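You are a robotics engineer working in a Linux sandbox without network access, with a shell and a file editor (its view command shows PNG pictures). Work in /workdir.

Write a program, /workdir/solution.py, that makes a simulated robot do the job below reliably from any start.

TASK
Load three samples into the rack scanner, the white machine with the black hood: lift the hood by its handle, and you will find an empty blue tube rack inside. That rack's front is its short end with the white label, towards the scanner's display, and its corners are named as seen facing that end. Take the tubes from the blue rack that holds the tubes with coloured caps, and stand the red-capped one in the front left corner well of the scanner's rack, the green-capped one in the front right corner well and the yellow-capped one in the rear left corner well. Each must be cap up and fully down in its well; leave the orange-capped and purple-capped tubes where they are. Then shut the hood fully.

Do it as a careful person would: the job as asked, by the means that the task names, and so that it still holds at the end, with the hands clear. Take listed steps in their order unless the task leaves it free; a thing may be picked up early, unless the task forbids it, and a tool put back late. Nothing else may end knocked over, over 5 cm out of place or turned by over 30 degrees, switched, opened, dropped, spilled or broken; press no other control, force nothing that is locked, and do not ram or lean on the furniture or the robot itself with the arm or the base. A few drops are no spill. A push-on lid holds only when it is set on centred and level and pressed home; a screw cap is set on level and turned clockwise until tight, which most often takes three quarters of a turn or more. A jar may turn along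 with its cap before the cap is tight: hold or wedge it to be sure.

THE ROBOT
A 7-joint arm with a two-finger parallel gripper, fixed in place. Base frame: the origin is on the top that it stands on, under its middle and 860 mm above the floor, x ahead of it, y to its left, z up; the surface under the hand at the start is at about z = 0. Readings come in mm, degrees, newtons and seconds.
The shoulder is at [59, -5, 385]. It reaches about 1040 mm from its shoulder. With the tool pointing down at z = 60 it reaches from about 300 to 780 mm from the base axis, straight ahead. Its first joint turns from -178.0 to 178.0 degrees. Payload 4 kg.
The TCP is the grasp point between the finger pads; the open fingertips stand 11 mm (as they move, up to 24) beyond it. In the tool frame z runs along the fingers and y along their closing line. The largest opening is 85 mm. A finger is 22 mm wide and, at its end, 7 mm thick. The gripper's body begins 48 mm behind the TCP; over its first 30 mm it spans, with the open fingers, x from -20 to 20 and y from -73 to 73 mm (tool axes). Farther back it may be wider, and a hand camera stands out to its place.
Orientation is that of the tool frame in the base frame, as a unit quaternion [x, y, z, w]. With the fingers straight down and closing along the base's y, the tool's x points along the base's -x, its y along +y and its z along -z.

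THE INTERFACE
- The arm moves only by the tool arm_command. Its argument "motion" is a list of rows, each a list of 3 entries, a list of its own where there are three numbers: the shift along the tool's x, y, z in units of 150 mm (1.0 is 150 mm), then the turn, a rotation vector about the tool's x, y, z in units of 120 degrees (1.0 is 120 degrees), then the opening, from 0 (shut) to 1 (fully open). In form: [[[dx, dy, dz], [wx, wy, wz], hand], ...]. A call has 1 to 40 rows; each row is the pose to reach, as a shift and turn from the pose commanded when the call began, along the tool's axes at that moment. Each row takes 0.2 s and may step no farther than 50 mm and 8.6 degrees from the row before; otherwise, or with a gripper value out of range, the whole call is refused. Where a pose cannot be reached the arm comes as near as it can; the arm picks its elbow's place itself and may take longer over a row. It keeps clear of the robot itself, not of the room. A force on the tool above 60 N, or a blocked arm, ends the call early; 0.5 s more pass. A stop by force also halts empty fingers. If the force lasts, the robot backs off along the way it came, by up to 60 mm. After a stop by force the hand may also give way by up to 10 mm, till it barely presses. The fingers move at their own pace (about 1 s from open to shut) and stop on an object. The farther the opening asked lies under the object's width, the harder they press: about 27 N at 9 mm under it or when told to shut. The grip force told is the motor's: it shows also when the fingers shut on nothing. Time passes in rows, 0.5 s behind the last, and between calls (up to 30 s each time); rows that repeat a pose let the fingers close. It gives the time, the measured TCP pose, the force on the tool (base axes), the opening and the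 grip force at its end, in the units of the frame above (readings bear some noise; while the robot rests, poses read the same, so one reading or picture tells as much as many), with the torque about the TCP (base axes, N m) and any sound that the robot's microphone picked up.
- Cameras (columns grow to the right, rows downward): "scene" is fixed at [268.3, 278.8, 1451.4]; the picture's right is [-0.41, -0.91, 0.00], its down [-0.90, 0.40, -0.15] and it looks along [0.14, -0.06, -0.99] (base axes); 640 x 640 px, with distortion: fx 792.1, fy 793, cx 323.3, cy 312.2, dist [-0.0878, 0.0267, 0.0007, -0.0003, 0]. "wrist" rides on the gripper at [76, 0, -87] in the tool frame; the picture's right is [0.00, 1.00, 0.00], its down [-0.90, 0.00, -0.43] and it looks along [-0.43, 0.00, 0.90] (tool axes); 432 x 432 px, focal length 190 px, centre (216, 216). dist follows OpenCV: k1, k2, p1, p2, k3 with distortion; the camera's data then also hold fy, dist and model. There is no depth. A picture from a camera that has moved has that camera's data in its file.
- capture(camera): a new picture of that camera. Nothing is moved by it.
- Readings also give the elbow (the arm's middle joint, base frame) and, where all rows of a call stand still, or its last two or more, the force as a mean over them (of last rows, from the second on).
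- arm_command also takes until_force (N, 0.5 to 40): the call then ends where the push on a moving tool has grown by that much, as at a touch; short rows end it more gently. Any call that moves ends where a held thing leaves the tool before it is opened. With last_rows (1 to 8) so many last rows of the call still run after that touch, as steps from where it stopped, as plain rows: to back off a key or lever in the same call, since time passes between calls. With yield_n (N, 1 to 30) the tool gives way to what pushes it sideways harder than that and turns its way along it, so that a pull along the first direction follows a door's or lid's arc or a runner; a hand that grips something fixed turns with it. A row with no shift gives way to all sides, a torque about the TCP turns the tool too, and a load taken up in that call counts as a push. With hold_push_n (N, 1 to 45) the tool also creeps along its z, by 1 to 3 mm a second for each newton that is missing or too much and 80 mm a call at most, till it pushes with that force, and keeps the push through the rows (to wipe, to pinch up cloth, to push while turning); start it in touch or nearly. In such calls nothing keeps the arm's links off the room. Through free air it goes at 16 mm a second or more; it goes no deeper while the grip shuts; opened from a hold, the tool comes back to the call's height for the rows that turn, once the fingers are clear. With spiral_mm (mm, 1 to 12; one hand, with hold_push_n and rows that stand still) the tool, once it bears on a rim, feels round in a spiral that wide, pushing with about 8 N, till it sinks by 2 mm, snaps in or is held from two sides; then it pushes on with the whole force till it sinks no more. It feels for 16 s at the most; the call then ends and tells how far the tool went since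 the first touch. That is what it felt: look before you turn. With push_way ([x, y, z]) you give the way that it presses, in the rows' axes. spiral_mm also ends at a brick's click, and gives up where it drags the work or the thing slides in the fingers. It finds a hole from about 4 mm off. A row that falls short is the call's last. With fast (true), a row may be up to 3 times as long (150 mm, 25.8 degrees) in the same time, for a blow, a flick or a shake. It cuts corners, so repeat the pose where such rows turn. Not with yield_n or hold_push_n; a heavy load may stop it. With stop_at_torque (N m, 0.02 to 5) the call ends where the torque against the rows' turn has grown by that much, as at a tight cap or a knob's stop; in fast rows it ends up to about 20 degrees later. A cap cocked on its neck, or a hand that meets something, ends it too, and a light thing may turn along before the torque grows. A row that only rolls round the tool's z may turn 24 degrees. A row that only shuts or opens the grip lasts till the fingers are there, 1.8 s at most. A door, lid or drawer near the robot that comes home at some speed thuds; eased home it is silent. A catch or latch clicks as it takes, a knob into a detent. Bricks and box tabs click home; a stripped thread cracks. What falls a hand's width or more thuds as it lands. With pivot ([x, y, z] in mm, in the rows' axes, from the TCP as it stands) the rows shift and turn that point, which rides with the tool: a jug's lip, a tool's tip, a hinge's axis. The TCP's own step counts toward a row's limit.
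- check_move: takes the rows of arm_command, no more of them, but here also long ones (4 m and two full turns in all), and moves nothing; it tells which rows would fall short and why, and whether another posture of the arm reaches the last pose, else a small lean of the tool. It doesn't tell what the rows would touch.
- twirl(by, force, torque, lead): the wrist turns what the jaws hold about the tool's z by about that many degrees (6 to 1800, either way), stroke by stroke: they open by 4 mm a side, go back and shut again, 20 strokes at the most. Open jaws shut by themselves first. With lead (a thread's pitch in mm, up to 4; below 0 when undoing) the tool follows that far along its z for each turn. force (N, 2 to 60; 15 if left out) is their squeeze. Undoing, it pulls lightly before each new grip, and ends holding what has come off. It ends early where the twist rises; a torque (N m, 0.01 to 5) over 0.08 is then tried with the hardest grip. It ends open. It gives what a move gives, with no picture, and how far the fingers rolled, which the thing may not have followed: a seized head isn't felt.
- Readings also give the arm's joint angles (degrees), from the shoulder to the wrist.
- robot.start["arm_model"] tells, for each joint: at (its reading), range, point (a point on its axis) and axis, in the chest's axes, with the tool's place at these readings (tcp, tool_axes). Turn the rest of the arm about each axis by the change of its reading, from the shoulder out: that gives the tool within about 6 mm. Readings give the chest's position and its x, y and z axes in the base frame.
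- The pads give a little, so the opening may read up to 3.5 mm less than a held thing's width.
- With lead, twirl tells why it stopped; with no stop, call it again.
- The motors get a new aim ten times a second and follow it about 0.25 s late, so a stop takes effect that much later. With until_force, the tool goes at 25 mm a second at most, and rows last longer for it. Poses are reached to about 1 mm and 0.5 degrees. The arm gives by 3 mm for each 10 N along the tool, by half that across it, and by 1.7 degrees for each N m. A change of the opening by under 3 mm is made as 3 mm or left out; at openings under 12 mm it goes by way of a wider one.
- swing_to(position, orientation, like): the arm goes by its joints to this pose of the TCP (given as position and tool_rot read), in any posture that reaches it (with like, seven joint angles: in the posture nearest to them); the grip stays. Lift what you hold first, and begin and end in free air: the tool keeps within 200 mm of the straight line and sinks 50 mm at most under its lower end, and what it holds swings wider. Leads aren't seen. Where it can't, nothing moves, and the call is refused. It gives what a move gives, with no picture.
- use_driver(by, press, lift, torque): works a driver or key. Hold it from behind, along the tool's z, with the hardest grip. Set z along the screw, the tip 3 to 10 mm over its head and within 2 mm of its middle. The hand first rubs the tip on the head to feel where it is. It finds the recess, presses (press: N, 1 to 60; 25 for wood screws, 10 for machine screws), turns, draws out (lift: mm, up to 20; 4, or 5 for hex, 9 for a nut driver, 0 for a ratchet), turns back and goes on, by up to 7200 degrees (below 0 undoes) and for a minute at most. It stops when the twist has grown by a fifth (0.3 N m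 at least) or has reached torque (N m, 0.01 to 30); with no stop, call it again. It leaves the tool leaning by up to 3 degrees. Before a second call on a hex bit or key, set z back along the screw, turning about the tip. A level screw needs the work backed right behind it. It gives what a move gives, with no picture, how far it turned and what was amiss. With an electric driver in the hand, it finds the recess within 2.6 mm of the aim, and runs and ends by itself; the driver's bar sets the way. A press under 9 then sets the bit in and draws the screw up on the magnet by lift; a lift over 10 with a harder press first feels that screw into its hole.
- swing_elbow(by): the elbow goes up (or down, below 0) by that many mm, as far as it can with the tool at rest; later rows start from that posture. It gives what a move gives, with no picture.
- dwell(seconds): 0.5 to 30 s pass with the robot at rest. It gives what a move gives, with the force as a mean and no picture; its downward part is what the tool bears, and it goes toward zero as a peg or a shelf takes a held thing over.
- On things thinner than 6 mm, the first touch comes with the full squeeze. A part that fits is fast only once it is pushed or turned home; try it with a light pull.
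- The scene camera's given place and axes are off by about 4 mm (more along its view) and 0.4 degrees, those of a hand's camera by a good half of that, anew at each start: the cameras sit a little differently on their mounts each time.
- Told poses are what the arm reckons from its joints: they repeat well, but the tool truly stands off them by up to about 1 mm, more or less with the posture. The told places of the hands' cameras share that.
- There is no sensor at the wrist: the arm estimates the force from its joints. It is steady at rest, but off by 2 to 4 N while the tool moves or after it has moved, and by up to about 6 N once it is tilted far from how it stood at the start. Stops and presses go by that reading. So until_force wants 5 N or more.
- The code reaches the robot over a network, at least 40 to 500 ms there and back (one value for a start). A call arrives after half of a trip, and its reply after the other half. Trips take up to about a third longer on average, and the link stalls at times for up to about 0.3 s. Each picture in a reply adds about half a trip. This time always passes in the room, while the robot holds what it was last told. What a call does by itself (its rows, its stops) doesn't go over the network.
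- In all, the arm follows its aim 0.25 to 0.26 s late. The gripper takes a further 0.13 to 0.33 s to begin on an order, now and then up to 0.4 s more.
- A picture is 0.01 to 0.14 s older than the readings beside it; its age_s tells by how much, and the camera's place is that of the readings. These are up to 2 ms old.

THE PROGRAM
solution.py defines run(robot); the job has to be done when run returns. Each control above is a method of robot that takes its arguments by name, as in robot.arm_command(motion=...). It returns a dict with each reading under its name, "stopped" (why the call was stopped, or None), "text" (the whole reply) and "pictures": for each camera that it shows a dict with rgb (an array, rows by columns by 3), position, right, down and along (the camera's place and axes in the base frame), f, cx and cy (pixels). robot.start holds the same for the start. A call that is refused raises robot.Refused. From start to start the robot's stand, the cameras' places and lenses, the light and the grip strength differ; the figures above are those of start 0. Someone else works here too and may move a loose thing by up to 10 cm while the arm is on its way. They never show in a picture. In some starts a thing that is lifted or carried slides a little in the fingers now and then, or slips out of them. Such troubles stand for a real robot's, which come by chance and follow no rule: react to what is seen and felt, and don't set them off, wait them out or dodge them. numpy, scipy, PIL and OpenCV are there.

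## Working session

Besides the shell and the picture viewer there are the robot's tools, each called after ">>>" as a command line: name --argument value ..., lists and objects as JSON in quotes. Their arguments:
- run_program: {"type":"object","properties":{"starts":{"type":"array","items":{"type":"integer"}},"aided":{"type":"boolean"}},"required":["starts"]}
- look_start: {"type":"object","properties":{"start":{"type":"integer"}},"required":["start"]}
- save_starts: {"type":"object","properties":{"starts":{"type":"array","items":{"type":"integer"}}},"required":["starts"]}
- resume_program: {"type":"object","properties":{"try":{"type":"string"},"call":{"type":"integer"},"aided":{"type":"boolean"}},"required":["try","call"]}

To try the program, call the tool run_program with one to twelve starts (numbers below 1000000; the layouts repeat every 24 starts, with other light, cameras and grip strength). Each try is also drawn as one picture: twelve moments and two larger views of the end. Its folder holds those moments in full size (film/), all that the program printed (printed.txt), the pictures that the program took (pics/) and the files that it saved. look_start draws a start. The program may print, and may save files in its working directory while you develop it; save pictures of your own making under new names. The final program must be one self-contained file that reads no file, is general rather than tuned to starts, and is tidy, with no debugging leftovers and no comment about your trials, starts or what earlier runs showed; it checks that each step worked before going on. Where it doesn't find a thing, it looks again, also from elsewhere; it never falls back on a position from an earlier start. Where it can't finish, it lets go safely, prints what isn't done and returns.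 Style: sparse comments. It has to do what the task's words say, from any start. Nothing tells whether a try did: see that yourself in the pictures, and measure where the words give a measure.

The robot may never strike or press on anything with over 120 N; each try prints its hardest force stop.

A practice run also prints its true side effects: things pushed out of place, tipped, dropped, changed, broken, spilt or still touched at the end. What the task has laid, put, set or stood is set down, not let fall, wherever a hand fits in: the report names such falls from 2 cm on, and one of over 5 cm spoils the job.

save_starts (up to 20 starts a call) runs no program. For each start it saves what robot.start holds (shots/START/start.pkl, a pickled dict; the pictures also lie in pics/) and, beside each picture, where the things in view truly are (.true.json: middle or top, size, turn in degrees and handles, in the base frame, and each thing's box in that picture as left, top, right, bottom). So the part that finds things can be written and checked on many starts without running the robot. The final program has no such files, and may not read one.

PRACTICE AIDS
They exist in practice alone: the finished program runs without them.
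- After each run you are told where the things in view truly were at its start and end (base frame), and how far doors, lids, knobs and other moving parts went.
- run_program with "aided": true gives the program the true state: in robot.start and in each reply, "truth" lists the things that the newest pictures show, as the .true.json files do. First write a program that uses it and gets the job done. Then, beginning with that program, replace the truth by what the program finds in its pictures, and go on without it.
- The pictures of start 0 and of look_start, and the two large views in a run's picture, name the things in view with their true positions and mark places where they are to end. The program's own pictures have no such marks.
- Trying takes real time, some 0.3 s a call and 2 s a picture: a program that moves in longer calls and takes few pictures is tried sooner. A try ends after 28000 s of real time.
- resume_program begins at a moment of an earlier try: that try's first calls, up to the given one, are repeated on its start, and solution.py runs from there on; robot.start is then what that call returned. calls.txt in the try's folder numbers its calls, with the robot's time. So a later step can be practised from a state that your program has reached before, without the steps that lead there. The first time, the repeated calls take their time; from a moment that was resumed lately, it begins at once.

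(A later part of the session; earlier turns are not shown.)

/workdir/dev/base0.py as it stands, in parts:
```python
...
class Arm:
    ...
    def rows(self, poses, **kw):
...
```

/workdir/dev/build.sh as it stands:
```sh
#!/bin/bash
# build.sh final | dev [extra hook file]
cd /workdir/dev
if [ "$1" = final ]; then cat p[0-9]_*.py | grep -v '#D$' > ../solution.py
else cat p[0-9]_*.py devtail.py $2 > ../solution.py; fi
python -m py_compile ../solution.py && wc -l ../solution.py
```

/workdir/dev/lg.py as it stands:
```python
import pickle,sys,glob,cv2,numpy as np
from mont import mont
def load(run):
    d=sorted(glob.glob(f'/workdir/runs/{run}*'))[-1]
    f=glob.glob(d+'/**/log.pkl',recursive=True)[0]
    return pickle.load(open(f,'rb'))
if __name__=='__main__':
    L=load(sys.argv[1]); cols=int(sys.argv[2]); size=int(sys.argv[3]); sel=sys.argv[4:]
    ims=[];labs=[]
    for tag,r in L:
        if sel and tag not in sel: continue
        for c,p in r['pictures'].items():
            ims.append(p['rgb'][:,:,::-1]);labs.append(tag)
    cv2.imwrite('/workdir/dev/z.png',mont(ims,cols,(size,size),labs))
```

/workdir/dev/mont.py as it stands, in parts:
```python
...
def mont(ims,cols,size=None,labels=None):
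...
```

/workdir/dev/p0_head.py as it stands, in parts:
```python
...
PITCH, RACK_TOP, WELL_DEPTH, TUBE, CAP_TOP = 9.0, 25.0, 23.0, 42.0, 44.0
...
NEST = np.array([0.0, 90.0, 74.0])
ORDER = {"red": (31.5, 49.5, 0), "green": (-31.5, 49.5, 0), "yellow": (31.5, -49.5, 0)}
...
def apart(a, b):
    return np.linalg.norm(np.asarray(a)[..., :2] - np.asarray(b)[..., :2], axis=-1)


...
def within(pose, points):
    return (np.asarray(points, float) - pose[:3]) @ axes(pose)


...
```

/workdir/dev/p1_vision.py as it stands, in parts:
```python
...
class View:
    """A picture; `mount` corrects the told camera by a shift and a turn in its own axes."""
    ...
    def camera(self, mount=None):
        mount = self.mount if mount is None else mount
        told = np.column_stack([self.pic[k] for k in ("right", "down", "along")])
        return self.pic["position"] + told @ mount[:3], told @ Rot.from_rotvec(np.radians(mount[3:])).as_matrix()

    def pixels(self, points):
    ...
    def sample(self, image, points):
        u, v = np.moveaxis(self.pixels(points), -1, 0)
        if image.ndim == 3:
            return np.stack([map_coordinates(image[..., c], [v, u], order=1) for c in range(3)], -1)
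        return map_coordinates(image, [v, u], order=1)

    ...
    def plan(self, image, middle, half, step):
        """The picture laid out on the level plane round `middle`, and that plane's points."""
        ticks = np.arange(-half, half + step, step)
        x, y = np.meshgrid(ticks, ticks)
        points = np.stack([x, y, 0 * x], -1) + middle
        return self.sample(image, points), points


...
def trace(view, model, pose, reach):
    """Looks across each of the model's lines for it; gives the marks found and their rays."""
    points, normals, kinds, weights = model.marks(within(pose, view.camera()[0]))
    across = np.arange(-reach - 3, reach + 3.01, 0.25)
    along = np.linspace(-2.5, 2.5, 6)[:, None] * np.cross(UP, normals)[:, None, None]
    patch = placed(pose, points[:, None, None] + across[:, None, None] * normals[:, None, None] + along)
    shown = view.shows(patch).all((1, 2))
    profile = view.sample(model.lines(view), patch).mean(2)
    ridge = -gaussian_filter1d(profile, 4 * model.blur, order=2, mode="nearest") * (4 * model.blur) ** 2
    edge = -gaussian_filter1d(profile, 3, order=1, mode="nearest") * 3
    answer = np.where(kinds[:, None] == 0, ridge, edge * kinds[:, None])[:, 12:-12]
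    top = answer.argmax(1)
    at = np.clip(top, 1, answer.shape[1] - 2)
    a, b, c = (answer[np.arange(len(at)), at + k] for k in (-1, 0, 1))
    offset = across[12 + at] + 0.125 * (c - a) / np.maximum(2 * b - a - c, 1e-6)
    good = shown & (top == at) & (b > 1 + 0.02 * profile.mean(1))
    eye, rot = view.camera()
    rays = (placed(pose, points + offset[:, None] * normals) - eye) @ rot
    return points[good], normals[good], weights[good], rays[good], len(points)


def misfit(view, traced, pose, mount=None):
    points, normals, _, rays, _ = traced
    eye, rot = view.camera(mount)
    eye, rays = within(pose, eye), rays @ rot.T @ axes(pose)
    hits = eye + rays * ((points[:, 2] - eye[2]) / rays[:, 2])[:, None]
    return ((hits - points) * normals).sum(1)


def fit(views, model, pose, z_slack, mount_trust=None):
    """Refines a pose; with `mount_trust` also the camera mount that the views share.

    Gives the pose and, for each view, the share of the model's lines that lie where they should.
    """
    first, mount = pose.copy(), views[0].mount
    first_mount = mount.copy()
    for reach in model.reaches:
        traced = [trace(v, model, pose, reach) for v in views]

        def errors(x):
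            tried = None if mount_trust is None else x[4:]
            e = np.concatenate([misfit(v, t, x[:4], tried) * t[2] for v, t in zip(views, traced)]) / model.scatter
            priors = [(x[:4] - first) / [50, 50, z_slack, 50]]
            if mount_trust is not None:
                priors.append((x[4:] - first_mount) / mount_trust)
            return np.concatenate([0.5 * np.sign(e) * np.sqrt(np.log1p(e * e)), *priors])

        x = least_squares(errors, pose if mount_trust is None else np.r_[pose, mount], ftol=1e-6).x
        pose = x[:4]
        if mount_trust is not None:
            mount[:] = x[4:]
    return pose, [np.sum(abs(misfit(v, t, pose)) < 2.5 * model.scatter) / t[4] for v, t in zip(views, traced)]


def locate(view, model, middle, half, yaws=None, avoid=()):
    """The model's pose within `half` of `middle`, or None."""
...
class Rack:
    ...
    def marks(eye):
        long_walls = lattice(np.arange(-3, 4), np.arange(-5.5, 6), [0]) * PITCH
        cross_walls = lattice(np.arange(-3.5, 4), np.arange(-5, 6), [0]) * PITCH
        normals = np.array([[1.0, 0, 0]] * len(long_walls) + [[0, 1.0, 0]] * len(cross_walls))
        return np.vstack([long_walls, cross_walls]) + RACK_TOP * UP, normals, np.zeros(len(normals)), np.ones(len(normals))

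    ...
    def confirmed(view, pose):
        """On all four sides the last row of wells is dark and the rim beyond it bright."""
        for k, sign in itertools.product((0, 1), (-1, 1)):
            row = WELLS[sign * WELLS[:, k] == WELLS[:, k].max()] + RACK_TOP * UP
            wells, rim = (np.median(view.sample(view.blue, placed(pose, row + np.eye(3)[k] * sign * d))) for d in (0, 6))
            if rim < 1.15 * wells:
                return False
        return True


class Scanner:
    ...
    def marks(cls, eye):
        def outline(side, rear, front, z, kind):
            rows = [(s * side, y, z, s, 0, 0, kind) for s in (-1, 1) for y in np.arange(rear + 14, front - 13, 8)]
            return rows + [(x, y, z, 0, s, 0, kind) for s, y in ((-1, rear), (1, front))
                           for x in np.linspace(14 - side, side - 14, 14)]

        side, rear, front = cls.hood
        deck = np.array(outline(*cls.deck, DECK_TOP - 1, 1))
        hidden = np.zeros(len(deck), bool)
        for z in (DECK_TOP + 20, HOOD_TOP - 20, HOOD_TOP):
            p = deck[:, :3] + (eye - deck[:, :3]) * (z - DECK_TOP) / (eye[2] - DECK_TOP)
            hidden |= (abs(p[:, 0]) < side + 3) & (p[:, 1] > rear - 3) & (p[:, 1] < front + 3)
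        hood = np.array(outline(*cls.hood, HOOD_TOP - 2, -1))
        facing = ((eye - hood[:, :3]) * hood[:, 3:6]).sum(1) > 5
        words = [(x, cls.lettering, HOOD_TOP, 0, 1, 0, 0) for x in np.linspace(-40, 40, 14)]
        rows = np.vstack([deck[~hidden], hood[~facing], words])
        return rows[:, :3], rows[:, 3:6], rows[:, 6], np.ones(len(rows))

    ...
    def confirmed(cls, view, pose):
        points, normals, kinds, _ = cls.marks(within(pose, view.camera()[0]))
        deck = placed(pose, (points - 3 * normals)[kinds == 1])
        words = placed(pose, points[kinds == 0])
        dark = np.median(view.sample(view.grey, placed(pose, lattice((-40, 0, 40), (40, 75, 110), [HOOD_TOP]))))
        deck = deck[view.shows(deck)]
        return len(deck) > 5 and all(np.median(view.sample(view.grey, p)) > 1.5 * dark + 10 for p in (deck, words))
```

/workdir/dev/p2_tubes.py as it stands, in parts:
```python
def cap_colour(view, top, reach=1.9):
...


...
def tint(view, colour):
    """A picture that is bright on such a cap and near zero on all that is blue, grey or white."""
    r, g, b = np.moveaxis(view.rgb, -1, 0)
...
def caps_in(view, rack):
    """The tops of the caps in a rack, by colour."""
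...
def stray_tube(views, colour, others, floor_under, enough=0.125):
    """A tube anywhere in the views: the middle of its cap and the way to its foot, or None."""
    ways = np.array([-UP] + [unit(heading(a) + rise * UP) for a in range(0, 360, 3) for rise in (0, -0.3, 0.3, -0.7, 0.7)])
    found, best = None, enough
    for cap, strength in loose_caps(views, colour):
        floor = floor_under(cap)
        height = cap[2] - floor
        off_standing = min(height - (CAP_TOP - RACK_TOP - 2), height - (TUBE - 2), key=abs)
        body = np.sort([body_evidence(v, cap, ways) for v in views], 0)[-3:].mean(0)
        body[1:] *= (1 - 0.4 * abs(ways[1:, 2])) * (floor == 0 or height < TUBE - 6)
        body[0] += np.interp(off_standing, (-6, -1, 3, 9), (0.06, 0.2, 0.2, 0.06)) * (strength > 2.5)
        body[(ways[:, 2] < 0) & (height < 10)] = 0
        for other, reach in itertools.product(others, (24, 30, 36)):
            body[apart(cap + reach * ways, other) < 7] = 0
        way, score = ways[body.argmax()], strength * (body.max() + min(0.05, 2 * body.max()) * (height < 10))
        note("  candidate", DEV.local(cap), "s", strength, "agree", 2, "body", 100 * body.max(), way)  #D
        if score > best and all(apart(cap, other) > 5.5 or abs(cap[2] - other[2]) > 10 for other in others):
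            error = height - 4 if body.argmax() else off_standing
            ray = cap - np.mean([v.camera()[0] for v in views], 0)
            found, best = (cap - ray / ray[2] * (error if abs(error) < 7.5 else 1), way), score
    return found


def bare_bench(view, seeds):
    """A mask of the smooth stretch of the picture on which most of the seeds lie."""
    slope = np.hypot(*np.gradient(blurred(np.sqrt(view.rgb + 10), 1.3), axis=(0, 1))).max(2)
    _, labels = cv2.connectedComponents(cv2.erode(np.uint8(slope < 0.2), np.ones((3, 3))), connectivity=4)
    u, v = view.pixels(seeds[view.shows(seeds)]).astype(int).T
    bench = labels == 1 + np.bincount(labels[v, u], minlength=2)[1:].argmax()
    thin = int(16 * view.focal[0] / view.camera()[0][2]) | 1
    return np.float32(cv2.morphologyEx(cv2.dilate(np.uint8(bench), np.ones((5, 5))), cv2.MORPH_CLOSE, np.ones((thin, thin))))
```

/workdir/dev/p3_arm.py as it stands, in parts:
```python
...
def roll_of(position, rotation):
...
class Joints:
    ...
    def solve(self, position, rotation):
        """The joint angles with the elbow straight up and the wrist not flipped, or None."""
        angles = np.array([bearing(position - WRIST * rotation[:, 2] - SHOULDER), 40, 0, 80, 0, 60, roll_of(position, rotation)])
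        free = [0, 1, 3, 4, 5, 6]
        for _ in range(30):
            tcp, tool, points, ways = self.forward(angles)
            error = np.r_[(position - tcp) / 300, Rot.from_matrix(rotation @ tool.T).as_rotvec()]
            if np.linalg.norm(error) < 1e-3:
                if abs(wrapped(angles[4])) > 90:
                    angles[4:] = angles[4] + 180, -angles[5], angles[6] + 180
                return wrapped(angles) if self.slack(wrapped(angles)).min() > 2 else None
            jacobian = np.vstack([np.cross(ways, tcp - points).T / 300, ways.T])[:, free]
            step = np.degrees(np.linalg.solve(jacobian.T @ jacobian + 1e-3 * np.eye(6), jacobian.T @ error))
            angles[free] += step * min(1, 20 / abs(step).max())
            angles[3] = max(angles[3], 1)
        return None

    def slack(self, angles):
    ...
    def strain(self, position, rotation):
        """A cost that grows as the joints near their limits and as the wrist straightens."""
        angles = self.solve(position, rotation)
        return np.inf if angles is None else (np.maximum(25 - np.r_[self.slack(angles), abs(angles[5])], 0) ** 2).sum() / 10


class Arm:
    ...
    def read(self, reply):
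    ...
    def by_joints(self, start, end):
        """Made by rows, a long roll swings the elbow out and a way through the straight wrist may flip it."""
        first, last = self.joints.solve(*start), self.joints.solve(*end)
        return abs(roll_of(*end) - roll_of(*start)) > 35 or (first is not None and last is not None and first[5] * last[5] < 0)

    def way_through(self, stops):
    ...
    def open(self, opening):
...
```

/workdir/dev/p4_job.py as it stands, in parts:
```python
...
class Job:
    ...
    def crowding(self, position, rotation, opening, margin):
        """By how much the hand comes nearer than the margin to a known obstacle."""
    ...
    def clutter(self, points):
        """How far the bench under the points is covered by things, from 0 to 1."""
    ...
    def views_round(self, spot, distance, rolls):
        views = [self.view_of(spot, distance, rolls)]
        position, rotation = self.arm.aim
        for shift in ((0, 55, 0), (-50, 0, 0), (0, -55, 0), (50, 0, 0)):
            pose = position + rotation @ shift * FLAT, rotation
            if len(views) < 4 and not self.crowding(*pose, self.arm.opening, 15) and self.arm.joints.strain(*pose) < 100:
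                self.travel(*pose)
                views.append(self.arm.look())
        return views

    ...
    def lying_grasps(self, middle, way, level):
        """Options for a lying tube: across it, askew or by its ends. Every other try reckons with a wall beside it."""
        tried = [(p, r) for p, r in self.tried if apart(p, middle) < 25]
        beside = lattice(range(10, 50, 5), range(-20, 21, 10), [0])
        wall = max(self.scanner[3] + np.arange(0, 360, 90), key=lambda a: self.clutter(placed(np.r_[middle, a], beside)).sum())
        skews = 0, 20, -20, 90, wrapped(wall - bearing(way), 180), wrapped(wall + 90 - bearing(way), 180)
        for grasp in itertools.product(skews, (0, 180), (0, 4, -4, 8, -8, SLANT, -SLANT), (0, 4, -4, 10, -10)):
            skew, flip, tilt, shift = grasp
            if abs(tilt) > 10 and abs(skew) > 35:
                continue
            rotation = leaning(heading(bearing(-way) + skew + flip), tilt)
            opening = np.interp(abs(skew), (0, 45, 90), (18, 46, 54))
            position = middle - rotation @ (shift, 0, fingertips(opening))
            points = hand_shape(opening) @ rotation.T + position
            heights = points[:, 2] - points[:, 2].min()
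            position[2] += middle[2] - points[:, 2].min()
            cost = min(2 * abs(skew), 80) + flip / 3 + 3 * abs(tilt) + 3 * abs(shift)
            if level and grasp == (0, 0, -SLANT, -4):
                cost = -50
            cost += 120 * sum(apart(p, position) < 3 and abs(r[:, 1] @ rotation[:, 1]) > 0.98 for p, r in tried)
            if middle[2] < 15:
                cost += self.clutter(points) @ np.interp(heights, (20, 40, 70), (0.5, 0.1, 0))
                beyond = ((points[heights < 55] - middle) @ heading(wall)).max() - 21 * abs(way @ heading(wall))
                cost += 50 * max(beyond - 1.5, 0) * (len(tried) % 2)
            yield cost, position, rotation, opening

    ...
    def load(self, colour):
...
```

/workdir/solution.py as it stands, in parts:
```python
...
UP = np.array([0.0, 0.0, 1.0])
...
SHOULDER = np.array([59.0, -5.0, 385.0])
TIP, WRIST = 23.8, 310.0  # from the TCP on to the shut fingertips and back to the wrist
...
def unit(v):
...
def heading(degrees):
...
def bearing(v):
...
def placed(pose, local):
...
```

```bash
cd /workdir/dev; mkdir -p bak2; cp p?_*.py bak2/; python - <<'E'
def sub(f,pairs):
    s=open(f).read()
    for a,b in pairs:
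        assert s.count(a)==1,(f,a,s.count(a))
        s=s.replace(a,b)
    open(f,'w').write(s)
sub('p1_vision.py',[
("points, normals, kinds, weights = model.marks","points, normals, kinds = model.marks"),
("return points[good], normals[good], weights[good], rays[good], len(points)","return points[good], normals[good], rays[good], len(points)"),
("points, normals, _, rays, _ = traced","points, normals, rays, _ = traced"),
("misfit(v, t, x[:4], tried) * t[2] for","misfit(v, t, x[:4], tried) for"),
("/ t[4] for v, t","/ t[-1] for v, t"),
("normals, np.zeros(len(normals)), np.ones(len(normals))","normals, np.zeros(len(normals))"),
("rows[:, 3:6], rows[:, 6], np.ones(len(rows))","rows[:, 3:6], rows[:, 6]"),
("points, normals, kinds, _ = cls.marks","points, normals, kinds = cls.marks"),
('''    """Looks across each of the model's lines for it; gives the marks found and their rays."""''',
 '''    """Looks across each of the model's marks (kind 0: a bright line, else an edge); gives those found, with rays."""'''),
("""            wells, rim = (np.median(view.sample(view.blue, placed(pose, row + np.eye(3)[k] * sign * d))) for d in (0, 6))
""","""            out = np.eye(3)[k] * sign
            wells, rim = (np.median(view.sample(view.blue, placed(pose, row + d * out))) for d in (0, 6))
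"""),
])
sub('p2_tubes.py',[
("""    ways = np.array([-UP] + [unit(heading(a) + rise * UP) for a in range(0, 360, 3) for rise in (0, -0.3, 0.3, -0.7, 0.7)])
""","""    rises = 0, -0.3, 0.3, -0.7, 0.7
    ways = np.array([-UP] + [unit(heading(a) + rise * UP) for a in range(0, 360, 3) for rise in rises])
"""),
("""    bench = labels == 1 + np.bincount(labels[v, u], minlength=2)[1:].argmax()
""","""    bench = np.uint8(labels == 1 + np.bincount(labels[v, u], minlength=2)[1:].argmax())
"""),
("cv2.dilate(np.uint8(bench), np.ones((5, 5)))","cv2.dilate(bench, np.ones((5, 5)))"),
])
sub('p3_arm.py',[
("""        angles = np.array([bearing(position - WRIST * rotation[:, 2] - SHOULDER), 40, 0, 80, 0, 60, roll_of(position, rotation)])
""","""        wrist = position - WRIST * rotation[:, 2]
        angles = np.array([bearing(wrist - SHOULDER), 40, 0, 80, 0, 60, roll_of(position, rotation)])
"""),
("""        return np.inf if angles is None else (np.maximum(25 - np.r_[self.slack(angles), abs(angles[5])], 0) ** 2).sum() / 10
""","""        if angles is None:
            return np.inf
        return (np.maximum(25 - np.r_[self.slack(angles), abs(angles[5])], 0) ** 2).sum() / 10
"""),
("""        return abs(roll_of(*end) - roll_of(*start)) > 35 or (first is not None and last is not None and first[5] * last[5] < 0)
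""","""        straightens = first is not None and last is not None and first[5] * last[5] < 0
        return straightens or abs(roll_of(*end) - roll_of(*start)) > 35
"""),
])
sub('p4_job.py',[
("""            if len(views) < 4 and not self.crowding(*pose, self.arm.opening, 15) and self.arm.joints.strain(*pose) < 100:
""","""            clear = not self.crowding(*pose, self.arm.opening, 15)
            if len(views) < 4 and clear and self.arm.joints.strain(*pose) < 100:
"""),
("""        wall = max(self.scanner[3] + np.arange(0, 360, 90), key=lambda a: self.clutter(placed(np.r_[middle, a], beside)).sum())
""","""        wall = max(self.scanner[3] + np.arange(0, 360, 90),
                   key=lambda a: self.clutter(placed(np.r_[middle, a], beside)).sum())
"""),
])
E
./build.sh final; awk 'length>120{print FNR": "length}' ../solution.py
python -c "
for s in (240,241,244,245,267,289,295,302,318,346): print(s,s%24)"
```

```text
1170 ../solution.py
240 0
241 1
244 4
245 5
267 3
289 1
295 7
302 14
318 6
346 10
```

>>> run_program --starts '[240,241,244,245,267,289,295,302,318,346]'

```text
start 240: the program ran to its end; ended at 377 s after 175 calls; force stops 0; side effects: none; picture: runs/025_start240/film.png
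truly, at the start (base frame, mm): scanner hood middle [581.0, 338.0, 113.0], turned to -0.0 degrees (shut 0.0, open 100.0); red capped tube middle [390.0, -35.0, 21.0], turned -135.0 degrees; yellow capped tube middle [365.0, -60.0, 21.0], turned -135.0 degrees; green capped tube middle [346.0, -79.0, 21.0], turned -135.0 degrees; empty rack well h1 top [523.0, 352.0, 76.0], turned -135.0 degrees; stored tube middle [656.0, -144.0, 376.0], turned 90.0 degrees; stored tube middle [662.0, -137.0, 376.0], turned -45.0 degrees; stored tube middle [668.0, -131.0, 376.0], turned -180.0 degrees; stored tube middle [675.0, -125.0, 376.0], turned 45.0 degrees; stored tube middle [681.0, -118.0, 376.0], turned -90.0 degrees; stored tube middle [675.0, -137.0, 376.0], turned -135.0 degrees; stored tube middle [688.0, -112.0, 376.0], turned 135.0 degrees; stored tube middle [681.0, -131.0, 376.0], turned 90.0 degrees; stored tube middle [694.0, -106.0, 376.0], turned 0.0 degrees; stored tube middle [700.0, -99.0, 376.0], turned -135.0 degrees; stock rack middle [713.0, -156.0, 494.0], turned -135.0 degrees
truly, at the end (base frame, mm): scanner hood middle [581.0, 338.0, 113.0], turned to -0.0 degrees (shut 0.0, open 100.0); scan key middle [465.0, 381.0, 30.0], slid to -0.0 (shut 0.0, open 2.0); rack scanner middle [580.0, 339.0, 43.0], turned -135.0 degrees; tube reader middle [417.0, 205.0, 31.0], turned -135.0 degrees; clear key middle [365.0, 222.0, 21.0], slid to -0.0 (shut 0.0, open 2.0); rack scanner cord middle [717.0, 174.0, 9.0]; tube reader cord middle [562.0, 73.0, 7.0]; rack scanner plug middle [784.0, 107.0, 72.0], turned -135.0 degrees; window sponge middle [488.0, -7.0, 16.0]
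truly, parts that move: scanner hood turns from 0 (shut) to 100 (open) degrees: -0 at the start, -0 to 100 on the way, -0 at the end; scan key slides from 0 (shut) to 2 (open) mm: -0 at the start, -0 to -0 on the way, -0 at the end; clear key slides from 0 (shut) to 2 (open) mm: -0 at the start, -0 to -0 on the way, -0 at the end
red tube: it slipped out of the fingers

start 241: the program ran to its end; ended at 238 s after 108 calls; force stops 0; side effects: none; picture: runs/025_start241/film.png
truly, at the start (base frame, mm): scanner hood middle [750.0, -121.0, 113.0], turned to -0.0 degrees (shut 0.0, open 100.0)
truly, at the end (base frame, mm): scanner hood middle [750.0, -121.0, 113.0], turned to -0.0 degrees (shut 0.0, open 100.0); rack scanner middle [750.0, -120.0, 43.0], turned -180.0 degrees; tube reader middle [540.0, -100.0, 31.0], turned -180.0 degrees; rack scanner cord middle [730.0, -334.0, 9.0]; tube reader cord middle [549.0, -296.0, 7.0]; rack scanner plug middle [730.0, -428.0, 72.0], turned -180.0 degrees; window sponge middle [440.0, -300.0, 16.0]
truly, parts that move: scanner hood turns from 0 (shut) to 100 (open) degrees: -0 at the start, -0 to 100 on the way, -0 at the end; scan key slides from 0 (shut) to 2 (open) mm: -0 at the start, -0 to -0 on the way, -0 at the end; clear key slides from 0 (shut) to 2 (open) mm: -0 at the start, -0 to -0 on the way, -0 at the end

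start 244: the program ran to its end; ended at 237 s after 108 calls; force stops 0; side effects: none; picture: runs/025_start244/film.png
truly, at the start (base frame, mm): scanner hood middle [122.0, 750.0, 113.0], turned to -0.0 degrees (shut 0.0, open 100.0); stored tube middle [516.0, 284.0, 376.0], turned -90.0 degrees; stored tube middle [516.0, 275.0, 376.0], turned 45.0 degrees; stored tube middle [516.0, 266.0, 376.0], turned 180.0 degrees; stored tube middle [516.0, 257.0, 376.0], turned -45.0 degrees; stored tube middle [516.0, 248.0, 376.0], turned 90.0 degrees; stored tube middle [516.0, 239.0, 376.0], turned -135.0 degrees; stored tube middle [516.0, 230.0, 376.0], turned 0.0 degrees; stored tube middle [525.0, 221.0, 376.0], turned 180.0 degrees; stock rack middle [565.0, 373.0, 494.0], turned -90.0 degrees; sample rack middle [566.0, 252.0, 366.0], turned -90.0 degrees; stock rack middle [565.0, 130.0, 494.0], turned -90.0 degrees; stored tube middle [515.0, 462.0, 376.0], turned 135.0 degrees; stored tube middle [515.0, 471.0, 376.0], turned 0.0 degrees; stored tube middle [515.0, 480.0, 376.0], turned -135.0 degrees; stored tube middle [515.0, 489.0, 376.0], turned 90.0 degrees
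truly, at the end (base frame, mm): scanner hood middle [122.0, 750.0, 113.0], turned to -0.0 degrees (shut 0.0, open 100.0); rack scanner middle [120.0, 750.0, 43.0], turned -90.0 degrees; tube reader middle [100.0, 540.0, 31.0], turned -90.0 degrees; rack scanner cord middle [334.0, 730.0, 9.0]; tube reader cord middle [296.0, 549.0, 7.0]; rack scanner plug middle [428.0, 730.0, 72.0], turned -90.0 degrees; window sponge middle [300.0, 440.0, 16.0]
truly, parts that move: scanner hood turns from 0 (shut) to 100 (open) degrees: -0 at the start, -0 to 100 on the way, -0 at the end; scan key slides from 0 (shut) to 2 (open) mm: -0 at the start, -0 to -0 on the way, -0 at the end; clear key slides from 0 (shut) to 2 (open) mm: -0 at the start, -0 to -0 on the way, -0 at the end

start 245: the program ran to its end; ended at 328 s after 137 calls; force stops 0; side effects: none; picture: runs/025_start245/film.png
truly, at the start (base frame, mm): scanner hood middle [616.0, 374.0, 113.0], turned to -0.0 degrees (shut 0.0, open 100.0); red capped tube middle [426.0, 1.0, 21.0], turned -135.0 degrees; yellow capped tube middle [400.0, -25.0, 21.0], turned -135.0 degrees; green capped tube middle [381.0, -44.0, 21.0], turned -135.0 degrees; clear key middle [400.0, 257.0, 21.0], slid to -0.0 (shut 0.0, open 2.0); tube reader middle [453.0, 241.0, 31.0], turned -135.0 degrees; scan key middle [500.0, 416.0, 30.0], slid to -0.0 (shut 0.0, open 2.0)
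truly, at the end (base frame, mm): scanner hood middle [616.0, 373.0, 113.0], turned to -0.0 degrees (shut 0.0, open 100.0); scan key middle [500.0, 417.0, 30.0], slid to -0.0 (shut 0.0, open 2.0); rack scanner middle [615.0, 374.0, 43.0], turned -136.0 degrees; tube reader middle [453.0, 241.0, 31.0], turned -135.0 degrees; clear key middle [400.0, 257.0, 21.0], slid to -0.0 (shut 0.0, open 2.0); rack scanner cord middle [751.0, 209.0, 9.0]; tube reader cord middle [598.0, 108.0, 7.0]; rack scanner plug middle [819.0, 143.0, 72.0], turned -135.0 degrees; window sponge middle [523.0, 28.0, 16.0]
truly, parts that move: scanner hood turns from 0 (shut) to 100 (open) degrees: -0 at the start, -0 to 100 on the way, -0 at the end; clear key slides from 0 (shut) to 2 (open) mm: -0 at the start, -0 to -0 on the way, -0 at the end; scan key slides from 0 (shut) to 2 (open) mm: -0 at the start, -0 to -0 on the way, -0 at the end
yellow tube: it slipped out of the fingers

start 267: the program ran to its end; ended at 510 s after 231 calls; force stops 0; side effects: none; picture: runs/025_start267/film.png
truly, at the start (base frame, mm): scanner hood middle [581.0, 338.0, 113.0], turned to -0.0 degrees (shut 0.0, open 100.0)
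truly, at the end (base frame, mm): scanner hood middle [581.0, 338.0, 113.0], turned to -0.0 degrees (shut 0.0, open 100.0); rack scanner middle [580.0, 339.0, 43.0], turned -135.0 degrees; tube reader middle [417.0, 205.0, 31.0], turned -135.0 degrees; rack scanner cord middle [717.0, 174.0, 9.0]; tube reader cord middle [562.0, 73.0, 7.0]; rack scanner plug middle [784.0, 107.0, 72.0], turned -135.0 degrees; window sponge middle [488.0, -7.0, 16.0]
truly, parts that move: scanner hood turns from 0 (shut) to 100 (open) degrees: -0 at the start, -0 to 100 on the way, -0 at the end; scan key slides from 0 (shut) to 2 (open) mm: -0 at the start, -0 to -0 on the way, -0 at the end; clear key slides from 0 (shut) to 2 (open) mm: -0 at the start, -0 to -0 on the way, -0 at the end
yellow tube: it slipped out of the fingers
yellow tube: the hand met something on its way down

start 289: the program ran to its end; ended at 271 s after 111 calls; force stops 0; side effects: none; picture: runs/025_start289/film.png
truly, at the start (base frame, mm): scanner hood middle [750.0, -122.0, 113.0], turned to -0.0 degrees (shut 0.0, open 100.0); yellow capped tube middle [315.0, -251.0, 21.0], turned 180.0 degrees; green capped tube middle [288.0, -251.0, 21.0], turned 180.0 degrees; empty rack well h1 top [718.0, -71.0, 76.0], turned 180.0 degrees; tube reader middle [540.0, -100.0, 31.0], turned 180.0 degrees; tube cap middle [351.0, -251.0, 42.0], turned 180.0 degrees
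truly, at the end (base frame, mm): scanner hood middle [750.0, -122.0, 113.0], turned to -0.0 degrees (shut 0.0, open 100.0); rack scanner middle [750.0, -120.0, 43.0], turned 180.0 degrees; tube reader middle [540.0, -100.0, 31.0], turned 180.0 degrees; rack scanner cord middle [730.0, -334.0, 9.0]; tube reader cord middle [549.0, -296.0, 7.0]; rack scanner plug middle [730.0, -428.0, 72.0], turned 180.0 degrees; window sponge middle [440.0, -300.0, 16.0]
truly, parts that move: scanner hood turns from 0 (shut) to 100 (open) degrees: -0 at the start, -0 to 100 on the way, -0 at the end; scan key slides from 0 (shut) to 2 (open) mm: -0 at the start, -0 to -0 on the way, -0 at the end; clear key slides from 0 (shut) to 2 (open) mm: -0 at the start, -0 to -0 on the way, -0 at the end

start 295: the program ran to its end; ended at 241 s after 108 calls; force stops 0; side effects: none; picture: runs/025_start295/film.png
truly, at the start (base frame, mm): scanner hood middle [122.0, 750.0, 113.0], turned to -0.0 degrees (shut 0.0, open 100.0); empty rack well h1 top [71.0, 718.0, 76.0], turned -90.0 degrees
truly, at the end (base frame, mm): scanner hood middle [122.0, 750.0, 113.0], turned to -0.0 degrees (shut 0.0, open 100.0); rack scanner middle [120.0, 750.0, 43.0], turned -90.0 degrees; tube reader middle [100.0, 540.0, 31.0], turned -90.0 degrees; rack scanner cord middle [334.0, 730.0, 9.0]; tube reader cord middle [296.0, 549.0, 7.0]; rack scanner plug middle [428.0, 730.0, 72.0], turned -90.0 degrees; window sponge middle [300.0, 440.0, 16.0]; tube reader plug middle [428.0, 540.0, 72.0], turned -90.0 degrees
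truly, parts that move: scanner hood turns from 0 (shut) to 100 (open) degrees: -0 at the start, -0 to 100 on the way, -0 at the end; scan key slides from 0 (shut) to 2 (open) mm: -0 at the start, -0 to -0 on the way, -0 at the end; clear key slides from 0 (shut) to 2 (open) mm: -0 at the start, -0 to -0 on the way, -0 at the end

start 302: the program ran to its end; ended at 258 s after 114 calls; force stops 0; side effects: none; picture: runs/025_start302/film.png
truly, at the start (base frame, mm): scanner hood middle [616.0, 374.0, 113.0], turned to -0.0 degrees (shut 0.0, open 100.0)
truly, at the end (base frame, mm): scanner hood middle [616.0, 374.0, 113.0], turned to -0.0 degrees (shut 0.0, open 100.0); rack scanner middle [615.0, 375.0, 43.0], turned -135.0 degrees; tube reader middle [453.0, 241.0, 31.0], turned -135.0 degrees; rack scanner cord middle [752.0, 210.0, 9.0]; tube reader cord middle [598.0, 108.0, 7.0]; rack scanner plug middle [819.0, 143.0, 72.0], turned -135.0 degrees; window sponge middle [523.0, 28.0, 16.0]
truly, parts that move: scanner hood turns from 0 (shut) to 100 (open) degrees: -0 at the start, -0 to 100 on the way, -0 at the end; scan key slides from 0 (shut) to 2 (open) mm: -0 at the start, -0 to -0 on the way, -0 at the end; clear key slides from 0 (shut) to 2 (open) mm: -0 at the start, -0 to -0 on the way, -0 at the end

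start 318: the program ran to its end; ended at 262 s after 108 calls; force stops 0; side effects: none; picture: runs/025_start318/film.png
truly, at the start (base frame, mm): scanner hood middle [581.0, 338.0, 113.0], turned to -0.0 degrees (shut 0.0, open 100.0); green capped tube middle [346.0, -79.0, 21.0], turned -135.0 degrees; empty rack well h1 top [523.0, 352.0, 76.0], turned -135.0 degrees; stored tube middle [656.0, -144.0, 376.0], turned 90.0 degrees; stored tube middle [662.0, -137.0, 376.0], turned -45.0 degrees; stored tube middle [668.0, -131.0, 376.0], turned -180.0 degrees; stored tube middle [662.0, -150.0, 376.0], turned 135.0 degrees; stored tube middle [675.0, -125.0, 376.0], turned 45.0 degrees; stored tube middle [530.0, -270.0, 376.0], turned -135.0 degrees; stored tube middle [681.0, -118.0, 376.0], turned -90.0 degrees; stored tube middle [524.0, -276.0, 376.0], turned 0.0 degrees; stored tube middle [688.0, -112.0, 376.0], turned 135.0 degrees; stored tube middle [694.0, -106.0, 376.0], turned 0.0 degrees; stored tube middle [700.0, -99.0, 376.0], turned -135.0 degrees; stock rack middle [628.0, -241.0, 494.0], turned -135.0 degrees; stock rack middle [713.0, -156.0, 494.0], turned -135.0 degrees
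truly, at the end (base frame, mm): scanner hood middle [581.0, 338.0, 113.0], turned to -0.0 degrees (shut 0.0, open 100.0); scan key middle [465.0, 381.0, 30.0], slid to -0.0 (shut 0.0, open 2.0); rack scanner middle [580.0, 339.0, 43.0], turned -135.0 degrees; tube reader middle [417.0, 205.0, 31.0], turned -135.0 degrees; clear key middle [365.0, 222.0, 21.0], slid to -0.0 (shut 0.0, open 2.0); rack scanner cord middle [717.0, 174.0, 9.0]; tube reader cord middle [562.0, 73.0, 7.0]; rack scanner plug middle [784.0, 107.0, 72.0], turned -135.0 degrees; window sponge middle [488.0, -7.0, 16.0]
truly, parts that move: scanner hood turns from 0 (shut) to 100 (open) degrees: -0 at the start, -0 to 100 on the way, -0 at the end; scan key slides from 0 (shut) to 2 (open) mm: -0 at the start, -0 to -0 on the way, -0 at the end; clear key slides from 0 (shut) to 2 (open) mm: -0 at the start, -0 to -0 on the way, -0 at the end

start 346: the program ran to its end; ended at 233 s after 108 calls; force stops 0; side effects: none; picture: runs/025_start346/film.png
truly, at the start (base frame, mm): scanner hood middle [122.0, 750.0, 113.0], turned to -0.0 degrees (shut 0.0, open 100.0); empty rack well h1 top [71.0, 718.0, 76.0], turned -90.0 degrees
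truly, at the end (base frame, mm): scanner hood middle [122.0, 750.0, 113.0], turned to -0.0 degrees (shut 0.0, open 100.0); rack scanner middle [120.0, 750.0, 43.0], turned -90.0 degrees; tube reader middle [100.0, 540.0, 31.0], turned -90.0 degrees; rack scanner cord middle [334.0, 730.0, 9.0]; tube reader cord middle [296.0, 549.0, 7.0]; rack scanner plug middle [428.0, 730.0, 72.0], turned -90.0 degrees; window sponge middle [300.0, 440.0, 16.0]
truly, parts that move: scanner hood turns from 0 (shut) to 100 (open) degrees: -0 at the start, -0 to 100 on the way, -0 at the end; scan key slides from 0 (shut) to 2 (open) mm: -0 at the start, -0 to -0 on the way, -0 at the end; clear key slides from 0 (shut) to 2 (open) mm: -0 at the start, -0 to -0 on the way, -0 at the end
```

```bash
cd /workdir/dev; ls ../runs/025_start241 ../runs/025_start241/pics ../runs/025_start241/film | head -90; cat mont.py; cat tv.py; cat ../runs/025_start241/pics/$(ls ../runs/025_start241/pics | grep json | tail -1)
```

```text
../runs/025_start241:
calls.txt
film
film.png
pics
printed.txt
solution.py

../runs/025_start241/film:
00_0s.png
01_22s.png
02_42s.png
03_62s.png
04_79s.png
05_99s.png
06_108s.png
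07_138s.png
08_158s.png
09_188s.png
10_209s.png
11_238s.png

../runs/025_start241/pics:
000_scene.json
000_scene.png
000_wrist.json
000_wrist.png
001_scene.json
001_scene.png
004_wrist.json
004_wrist.png
007_wrist.json
007_wrist.png
010_wrist.json
010_wrist.png
026_wrist.json
026_wrist.png
029_wrist.json
029_wrist.png
032_wrist.json
032_wrist.png
034_wrist.json
034_wrist.png
037_wrist.json
037_wrist.png
038_scene.json
038_scene.png
045_wrist.json
045_wrist.png
046_scene.json
046_scene.png
049_wrist.json
049_wrist.png
056_wrist.json
056_wrist.png
058_wrist.json
058_wrist.png
065_wrist.json
065_wrist.png
072_wrist.json
072_wrist.png
076_wrist.json
076_wrist.png
082_wrist.json
082_wrist.png
084_wrist.json
084_wrist.png
091_wrist.json
091_wrist.png
098_wrist.json
098_wrist.png
101_wrist.json
101_wrist.png
108_wrist.json
108_wrist.png
110_wrist.json
110_wrist.png
117_wrist.json
117_wrist.png
132_wrist.json
132_wrist.png
import sys,cv2,numpy as np
def mont(ims,cols,size=None,labels=None):
    out=[]
    for i,im in enumerate(ims):
        if size: im=cv2.resize(im,size,interpolation=cv2.INTER_AREA if im.shape[1]>size[0] else cv2.INTER_CUBIC)
        im=im.copy()
        if labels: cv2.putText(im,str(labels[i]),(5,18),0,0.6,(0,255,255),2)
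        out.append(im)
    while len(out)%cols: out.append(np.zeros_like(out[0]))
    return np.vstack([np.hstack(out[i:i+cols]) for i in range(0,len(out),cols)])
import glob as _g
exec(''.join(open(f).read() for f in sorted(_g.glob('p[0-9]_*.py'))+['devtail.py']))
from lg import load,mont
import pickle,json,time
np.set_printoptions(precision=2,suppress=True,linewidth=200)
def truepose(things):
    h=[t for t in things if t['name']=='scanner hood'][0]
    return np.array([*h['pivot'][:2],0,np.degrees(np.arctan2(h['axis'][1],h['axis'][0]))])
{"position": [762.3, -37.9, 348.4], "right": [-0.0427, -0.9991, 0.0006], "down": [-0.9824, 0.042, 0.1824], "along": [-0.1823, 0.0071, -0.9833], "f": 190.3, "cx": 216.0, "cy": 216.0, "age_s": 0.027}
```

View /workdir/runs/025_start245/film.png

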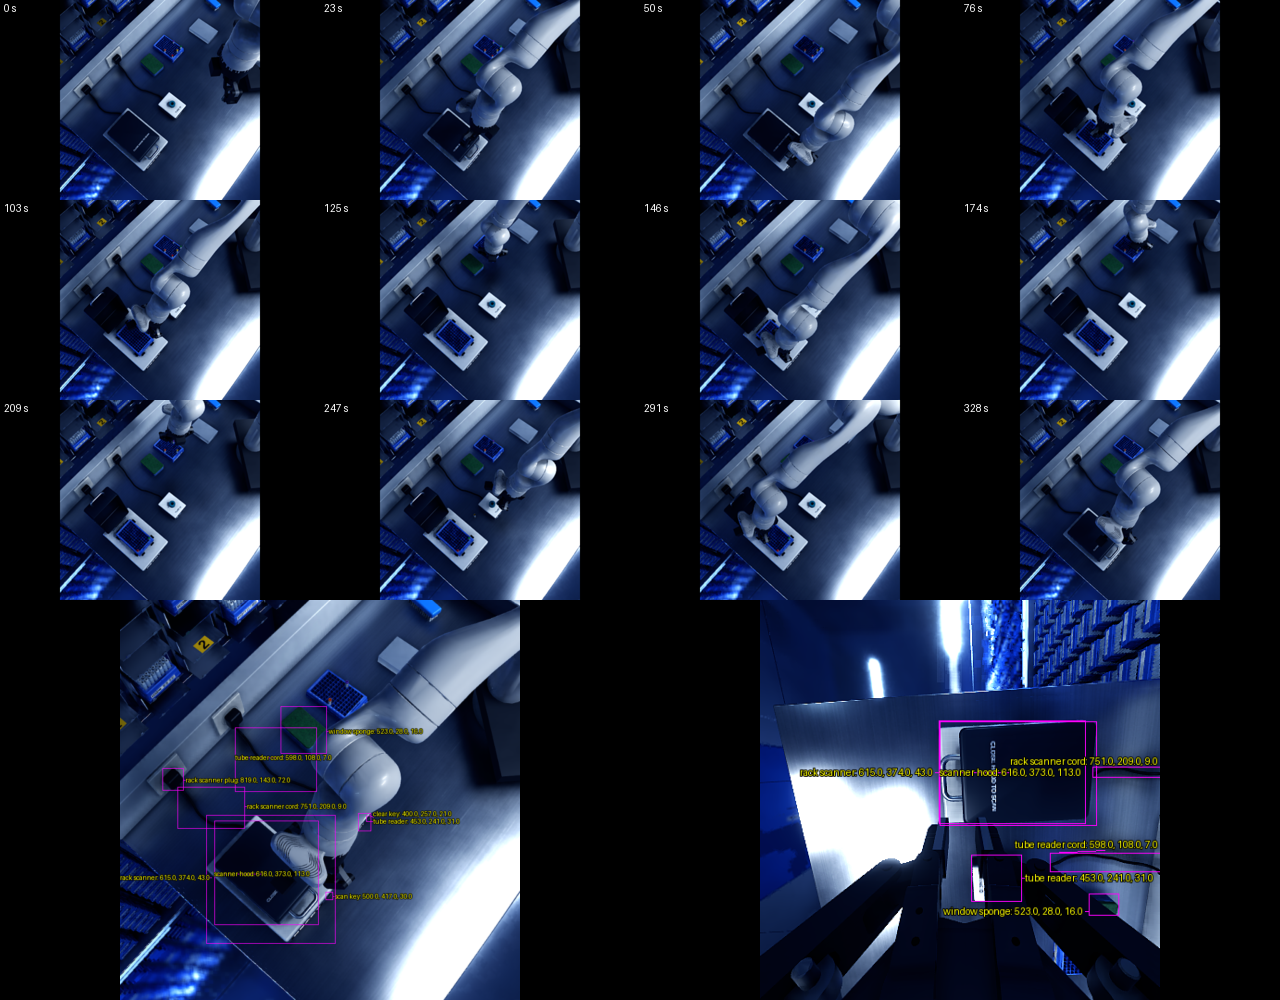

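```bash
cd /workdir/dev; cat > wells.py <<'E'
from tv import *
import sys,glob
def pic(f):
    p=json.load(open(f[:-3]+'json')); p={k:np.array(v) if isinstance(v,list) else v for k,v in p.items()}
    p['rgb']=cv2.imread(f)[...,::-1]; return p
STANDS=[(643,276,45),(750,-210,0),(210,750,90),(679,311,45)]
def stand(n):
    m=n%24; s=STANDS[0 if m in(0,3,6,9) else 1 if m==1 else 2 if m in(4,7,10) else 3]; return np.array([s[0],s[1],0,s[2]],float)
if __name__=='__main__':
  ims=[];labs=[]
  for d in sorted(glob.glob('/workdir/runs/'+sys.argv[1]+'*')):
    n=int(d.split('start')[1]); S=stand(n)
    f=sorted(glob.glob(d+'/pics/*wrist.png'))[-2]; v=View(pic(f),np.zeros(6))
    pose=locate(v,Rack,placed(S,NEST),15,S[3]+np.array([-2,0,2])); s=''
    for c in ORDER:
        best=None
        for dz in np.arange(-6,20,0.25):
            top=placed(pose,ORDER[c])+(CAP_TOP+dz)*UP
            w,p=v.plan(tint(v,c),top-UP,8,0.5); e=apart(p[w>0.4*w.max()].mean(0),top)
            if best is None or e<best[0]: best=e,dz
        s+=f'  {c}: {cap_colour(v,placed(pose,ORDER[c])+CAP_TOP*UP)} height{best[1]:+.1f} side {best[0]:.1f}'
    print(n,s)
    im=v.pic['rgb'][20:260,60:380,::-1]; ims.append((255*(im/255.)**0.7).astype(np.uint8)); labs.append(n)
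  cv2.imwrite('z.png',mont(ims,4,(400,300),labs))
E
python wells.py 025
```

```text
240   red: red height+0.2 side 0.1  green: green height+0.8 side 0.1  yellow: yellow height-0.5 side 0.1
241   red: red height+0.2 side 0.1  green: green height+0.5 side 0.1  yellow: yellow height-0.8 side 0.2
244   red: red height+0.2 side 0.2  green: green height+0.5 side 0.3  yellow: yellow height-0.5 side 0.1
245   red: red height-0.2 side 0.4  green: green height+0.5 side 0.2  yellow: yellow height-0.2 side 0.1
267   red: red height+0.0 side 0.1  green: green height+1.2 side 0.3  yellow: yellow height-1.0 side 0.1
289   red: red height+0.2 side 0.0  green: green height-0.5 side 0.1  yellow: yellow height-0.5 side 0.2
295   red: red height+0.2 side 0.3  green: green height+0.8 side 0.2  yellow: yellow height-0.5 side 0.2
302   red: red height+0.2 side 0.1  green: green height+1.5 side 0.1  yellow: yellow height-0.5 side 0.3
318   red: red height+0.0 side 0.1  green: green height+0.2 side 0.1  yellow: yellow height-0.5 side 0.2
346   red: red height+0.2 side 0.0  green: green height+0.2 side 0.0  yellow: yellow height+0.0 side 0.1
```

View /workdir/dev/z.png

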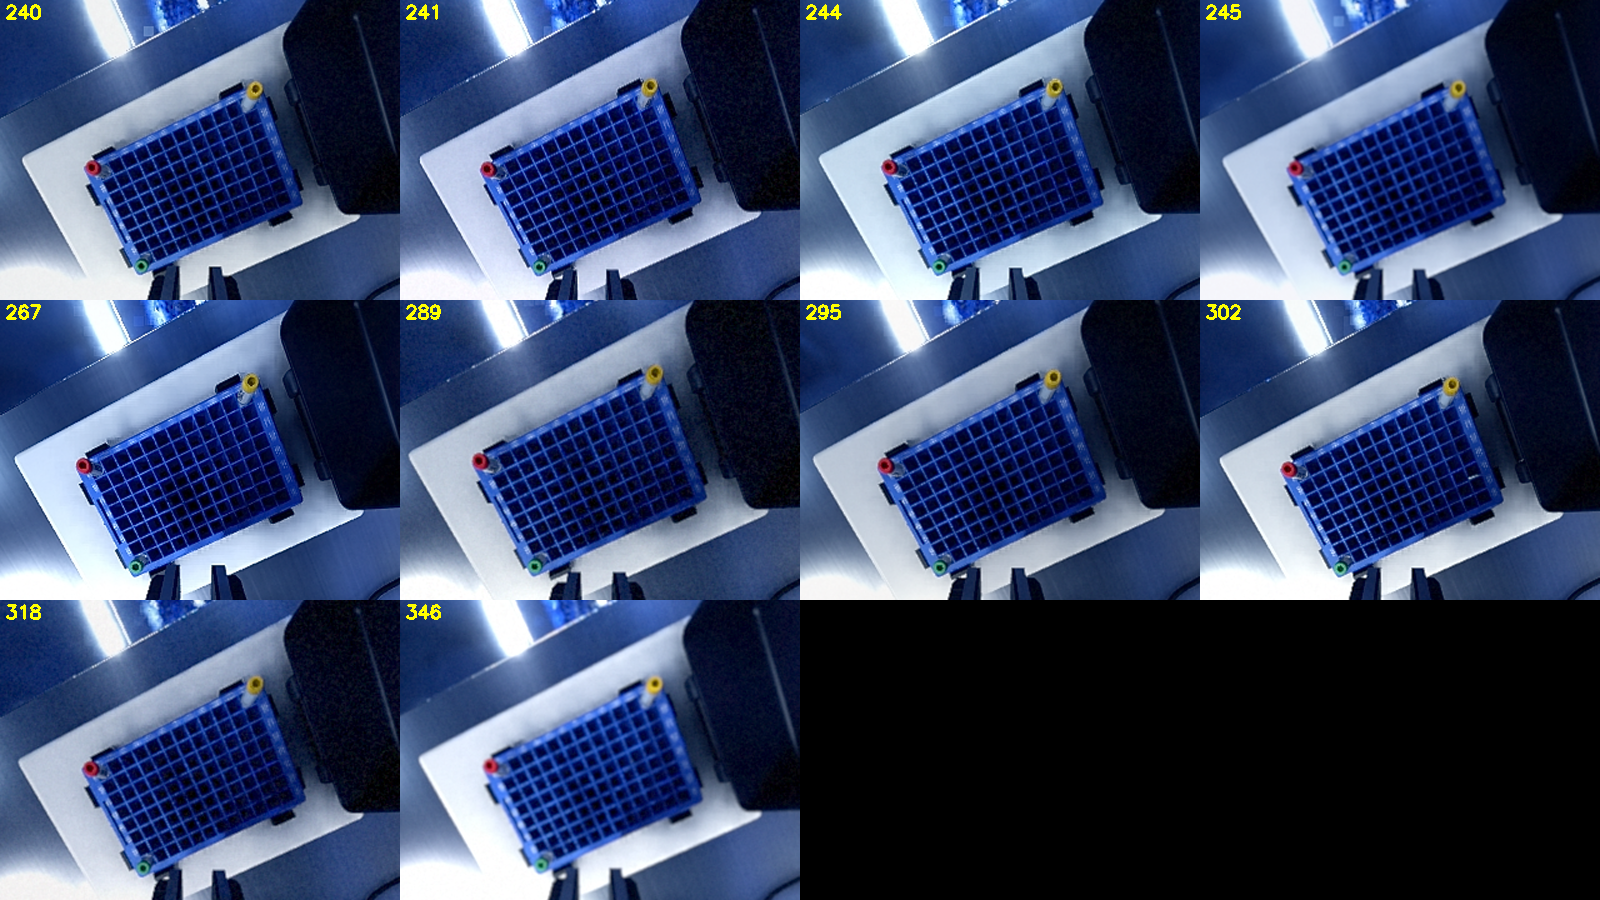

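```bash
cd /workdir/dev
cat > t30.py <<'E'
from wells import *
S=stand(245)
for f in sorted(glob.glob('/workdir/runs/025_start245/pics/*wrist.png')):
    v=View(pic(f),np.zeros(6))
    if apart(v.camera()[0],placed(S,NEST))<40:
        p=locate(v,Rack,placed(S,NEST),15,S[3]+np.array([-2,0,2]))
        if p is not None: print(f[-13:],within(S,p[:3]),round(p[3]-S[3],2))
ims=[];labs=[]
for d in sorted(glob.glob('/workdir/runs/025*')):
    n=int(d.split('start')[1]); S=stand(n); src=placed(S,(-430,-90,0)); seen=[]
    for f in sorted(glob.glob(d+'/pics/*wrist.png')):
        v=View(pic(f),np.zeros(6))
        if apart(v.camera()[0],src)<110 and v.camera()[0][2]<300:
            p=locate(v,Rack,src,20,S[3]+np.array([-2,0,2]))
            if p is not None:
                c=caps_in(v,p); seen.append((f[-13:-10],{k:within(S,c[k])[:2].round() .tolist() for k in('orange','purple') if k in c}))
    print(n,seen[0],seen[-1])
    v=View(pic(d+'/pics/000_scene.png')); end=cv2.imread(sorted(glob.glob(d+'/film/*'))[-1]); k=end.shape[0]/640
    u,w=(v.pixels(src+30*UP)*k).astype(int); h=int(55*k)
    ims.append((255*(np.pad(end,((h,h),(h,h),(0,0)))[w:w+2*h,u:u+2*h]/255.)**0.7).astype(np.uint8)); labs.append(n)
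cv2.imwrite('z.png',mont(ims,5,(280,280),labs))
E
python t30.py; grep -n "" ../runs/025_start267/calls.txt | sed -n '105,200p' | cut -c1-110 | grep -v capture | head -5
```

```text
026_wrist.png [-2.61 88.26 71.75] -0.77
037_wrist.png [-2.74 88.6  71.62] -0.78
065_wrist.png [-3.23 87.43 71.73] -0.8
092_wrist.png [-2.3  88.05 71.67] -0.86
150_wrist.png [-2.68 87.54 71.77] -1.02
240 ('045', {'orange': [-398.0, -86.0], 'purple': [-461.0, -86.0]}) ('173', {'orange': [-398.0, -86.0], 'purple': [-461.0, -86.0]})
241 ('045', {'orange': [-395.0, -85.0], 'purple': [-458.0, -85.0]}) ('101', {'purple': [-459.0, -86.0]})
244 ('045', {'orange': [-398.0, -86.0], 'purple': [-461.0, -85.0]}) ('101', {'orange': [-399.0, -86.0], 'purple': [-462.0, -86.0]})
245 ('045', {'orange': [-400.0, -84.0], 'purple': [-463.0, -84.0]}) ('102', {'purple': [-462.0, -83.0]})
267 ('045', {'orange': [-401.0, -86.0], 'purple': [-464.0, -86.0]}) ('099', {'orange': [-401.0, -86.0], 'purple': [-464.0, -86.0]})
289 ('050', {'orange': [-397.0, -84.0], 'purple': [-460.0, -85.0]}) ('106', {'purple': [-461.0, -84.0]})
295 ('045', {'orange': [-400.0, -86.0], 'purple': [-463.0, -86.0]}) ('102', {'orange': [-400.0, -86.0], 'purple': [-463.0, -86.0]})
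302 ('045', {'orange': [-399.0, -84.0], 'purple': [-462.0, -84.0]}) ('108', {'purple': [-462.0, -84.0]})
318 ('045', {'orange': [-398.0, -85.0], 'purple': [-461.0, -85.0]}) ('098', {'orange': [-398.0, -85.0], 'purple': [-461.0, -85.0]})
346 ('045', {'orange': [-398.0, -85.0], 'purple': [-461.0, -85.0]}) ('102', {'orange': [-398.0, -85.0], 'purple': [-461.0, -85.0]})
106:106 258.9 s arm_command
108:108 261.4 s arm_command
111:111 267.6 s swing_to
112:112 269.0 s arm_command
113:113 274.6 s arm_command
```

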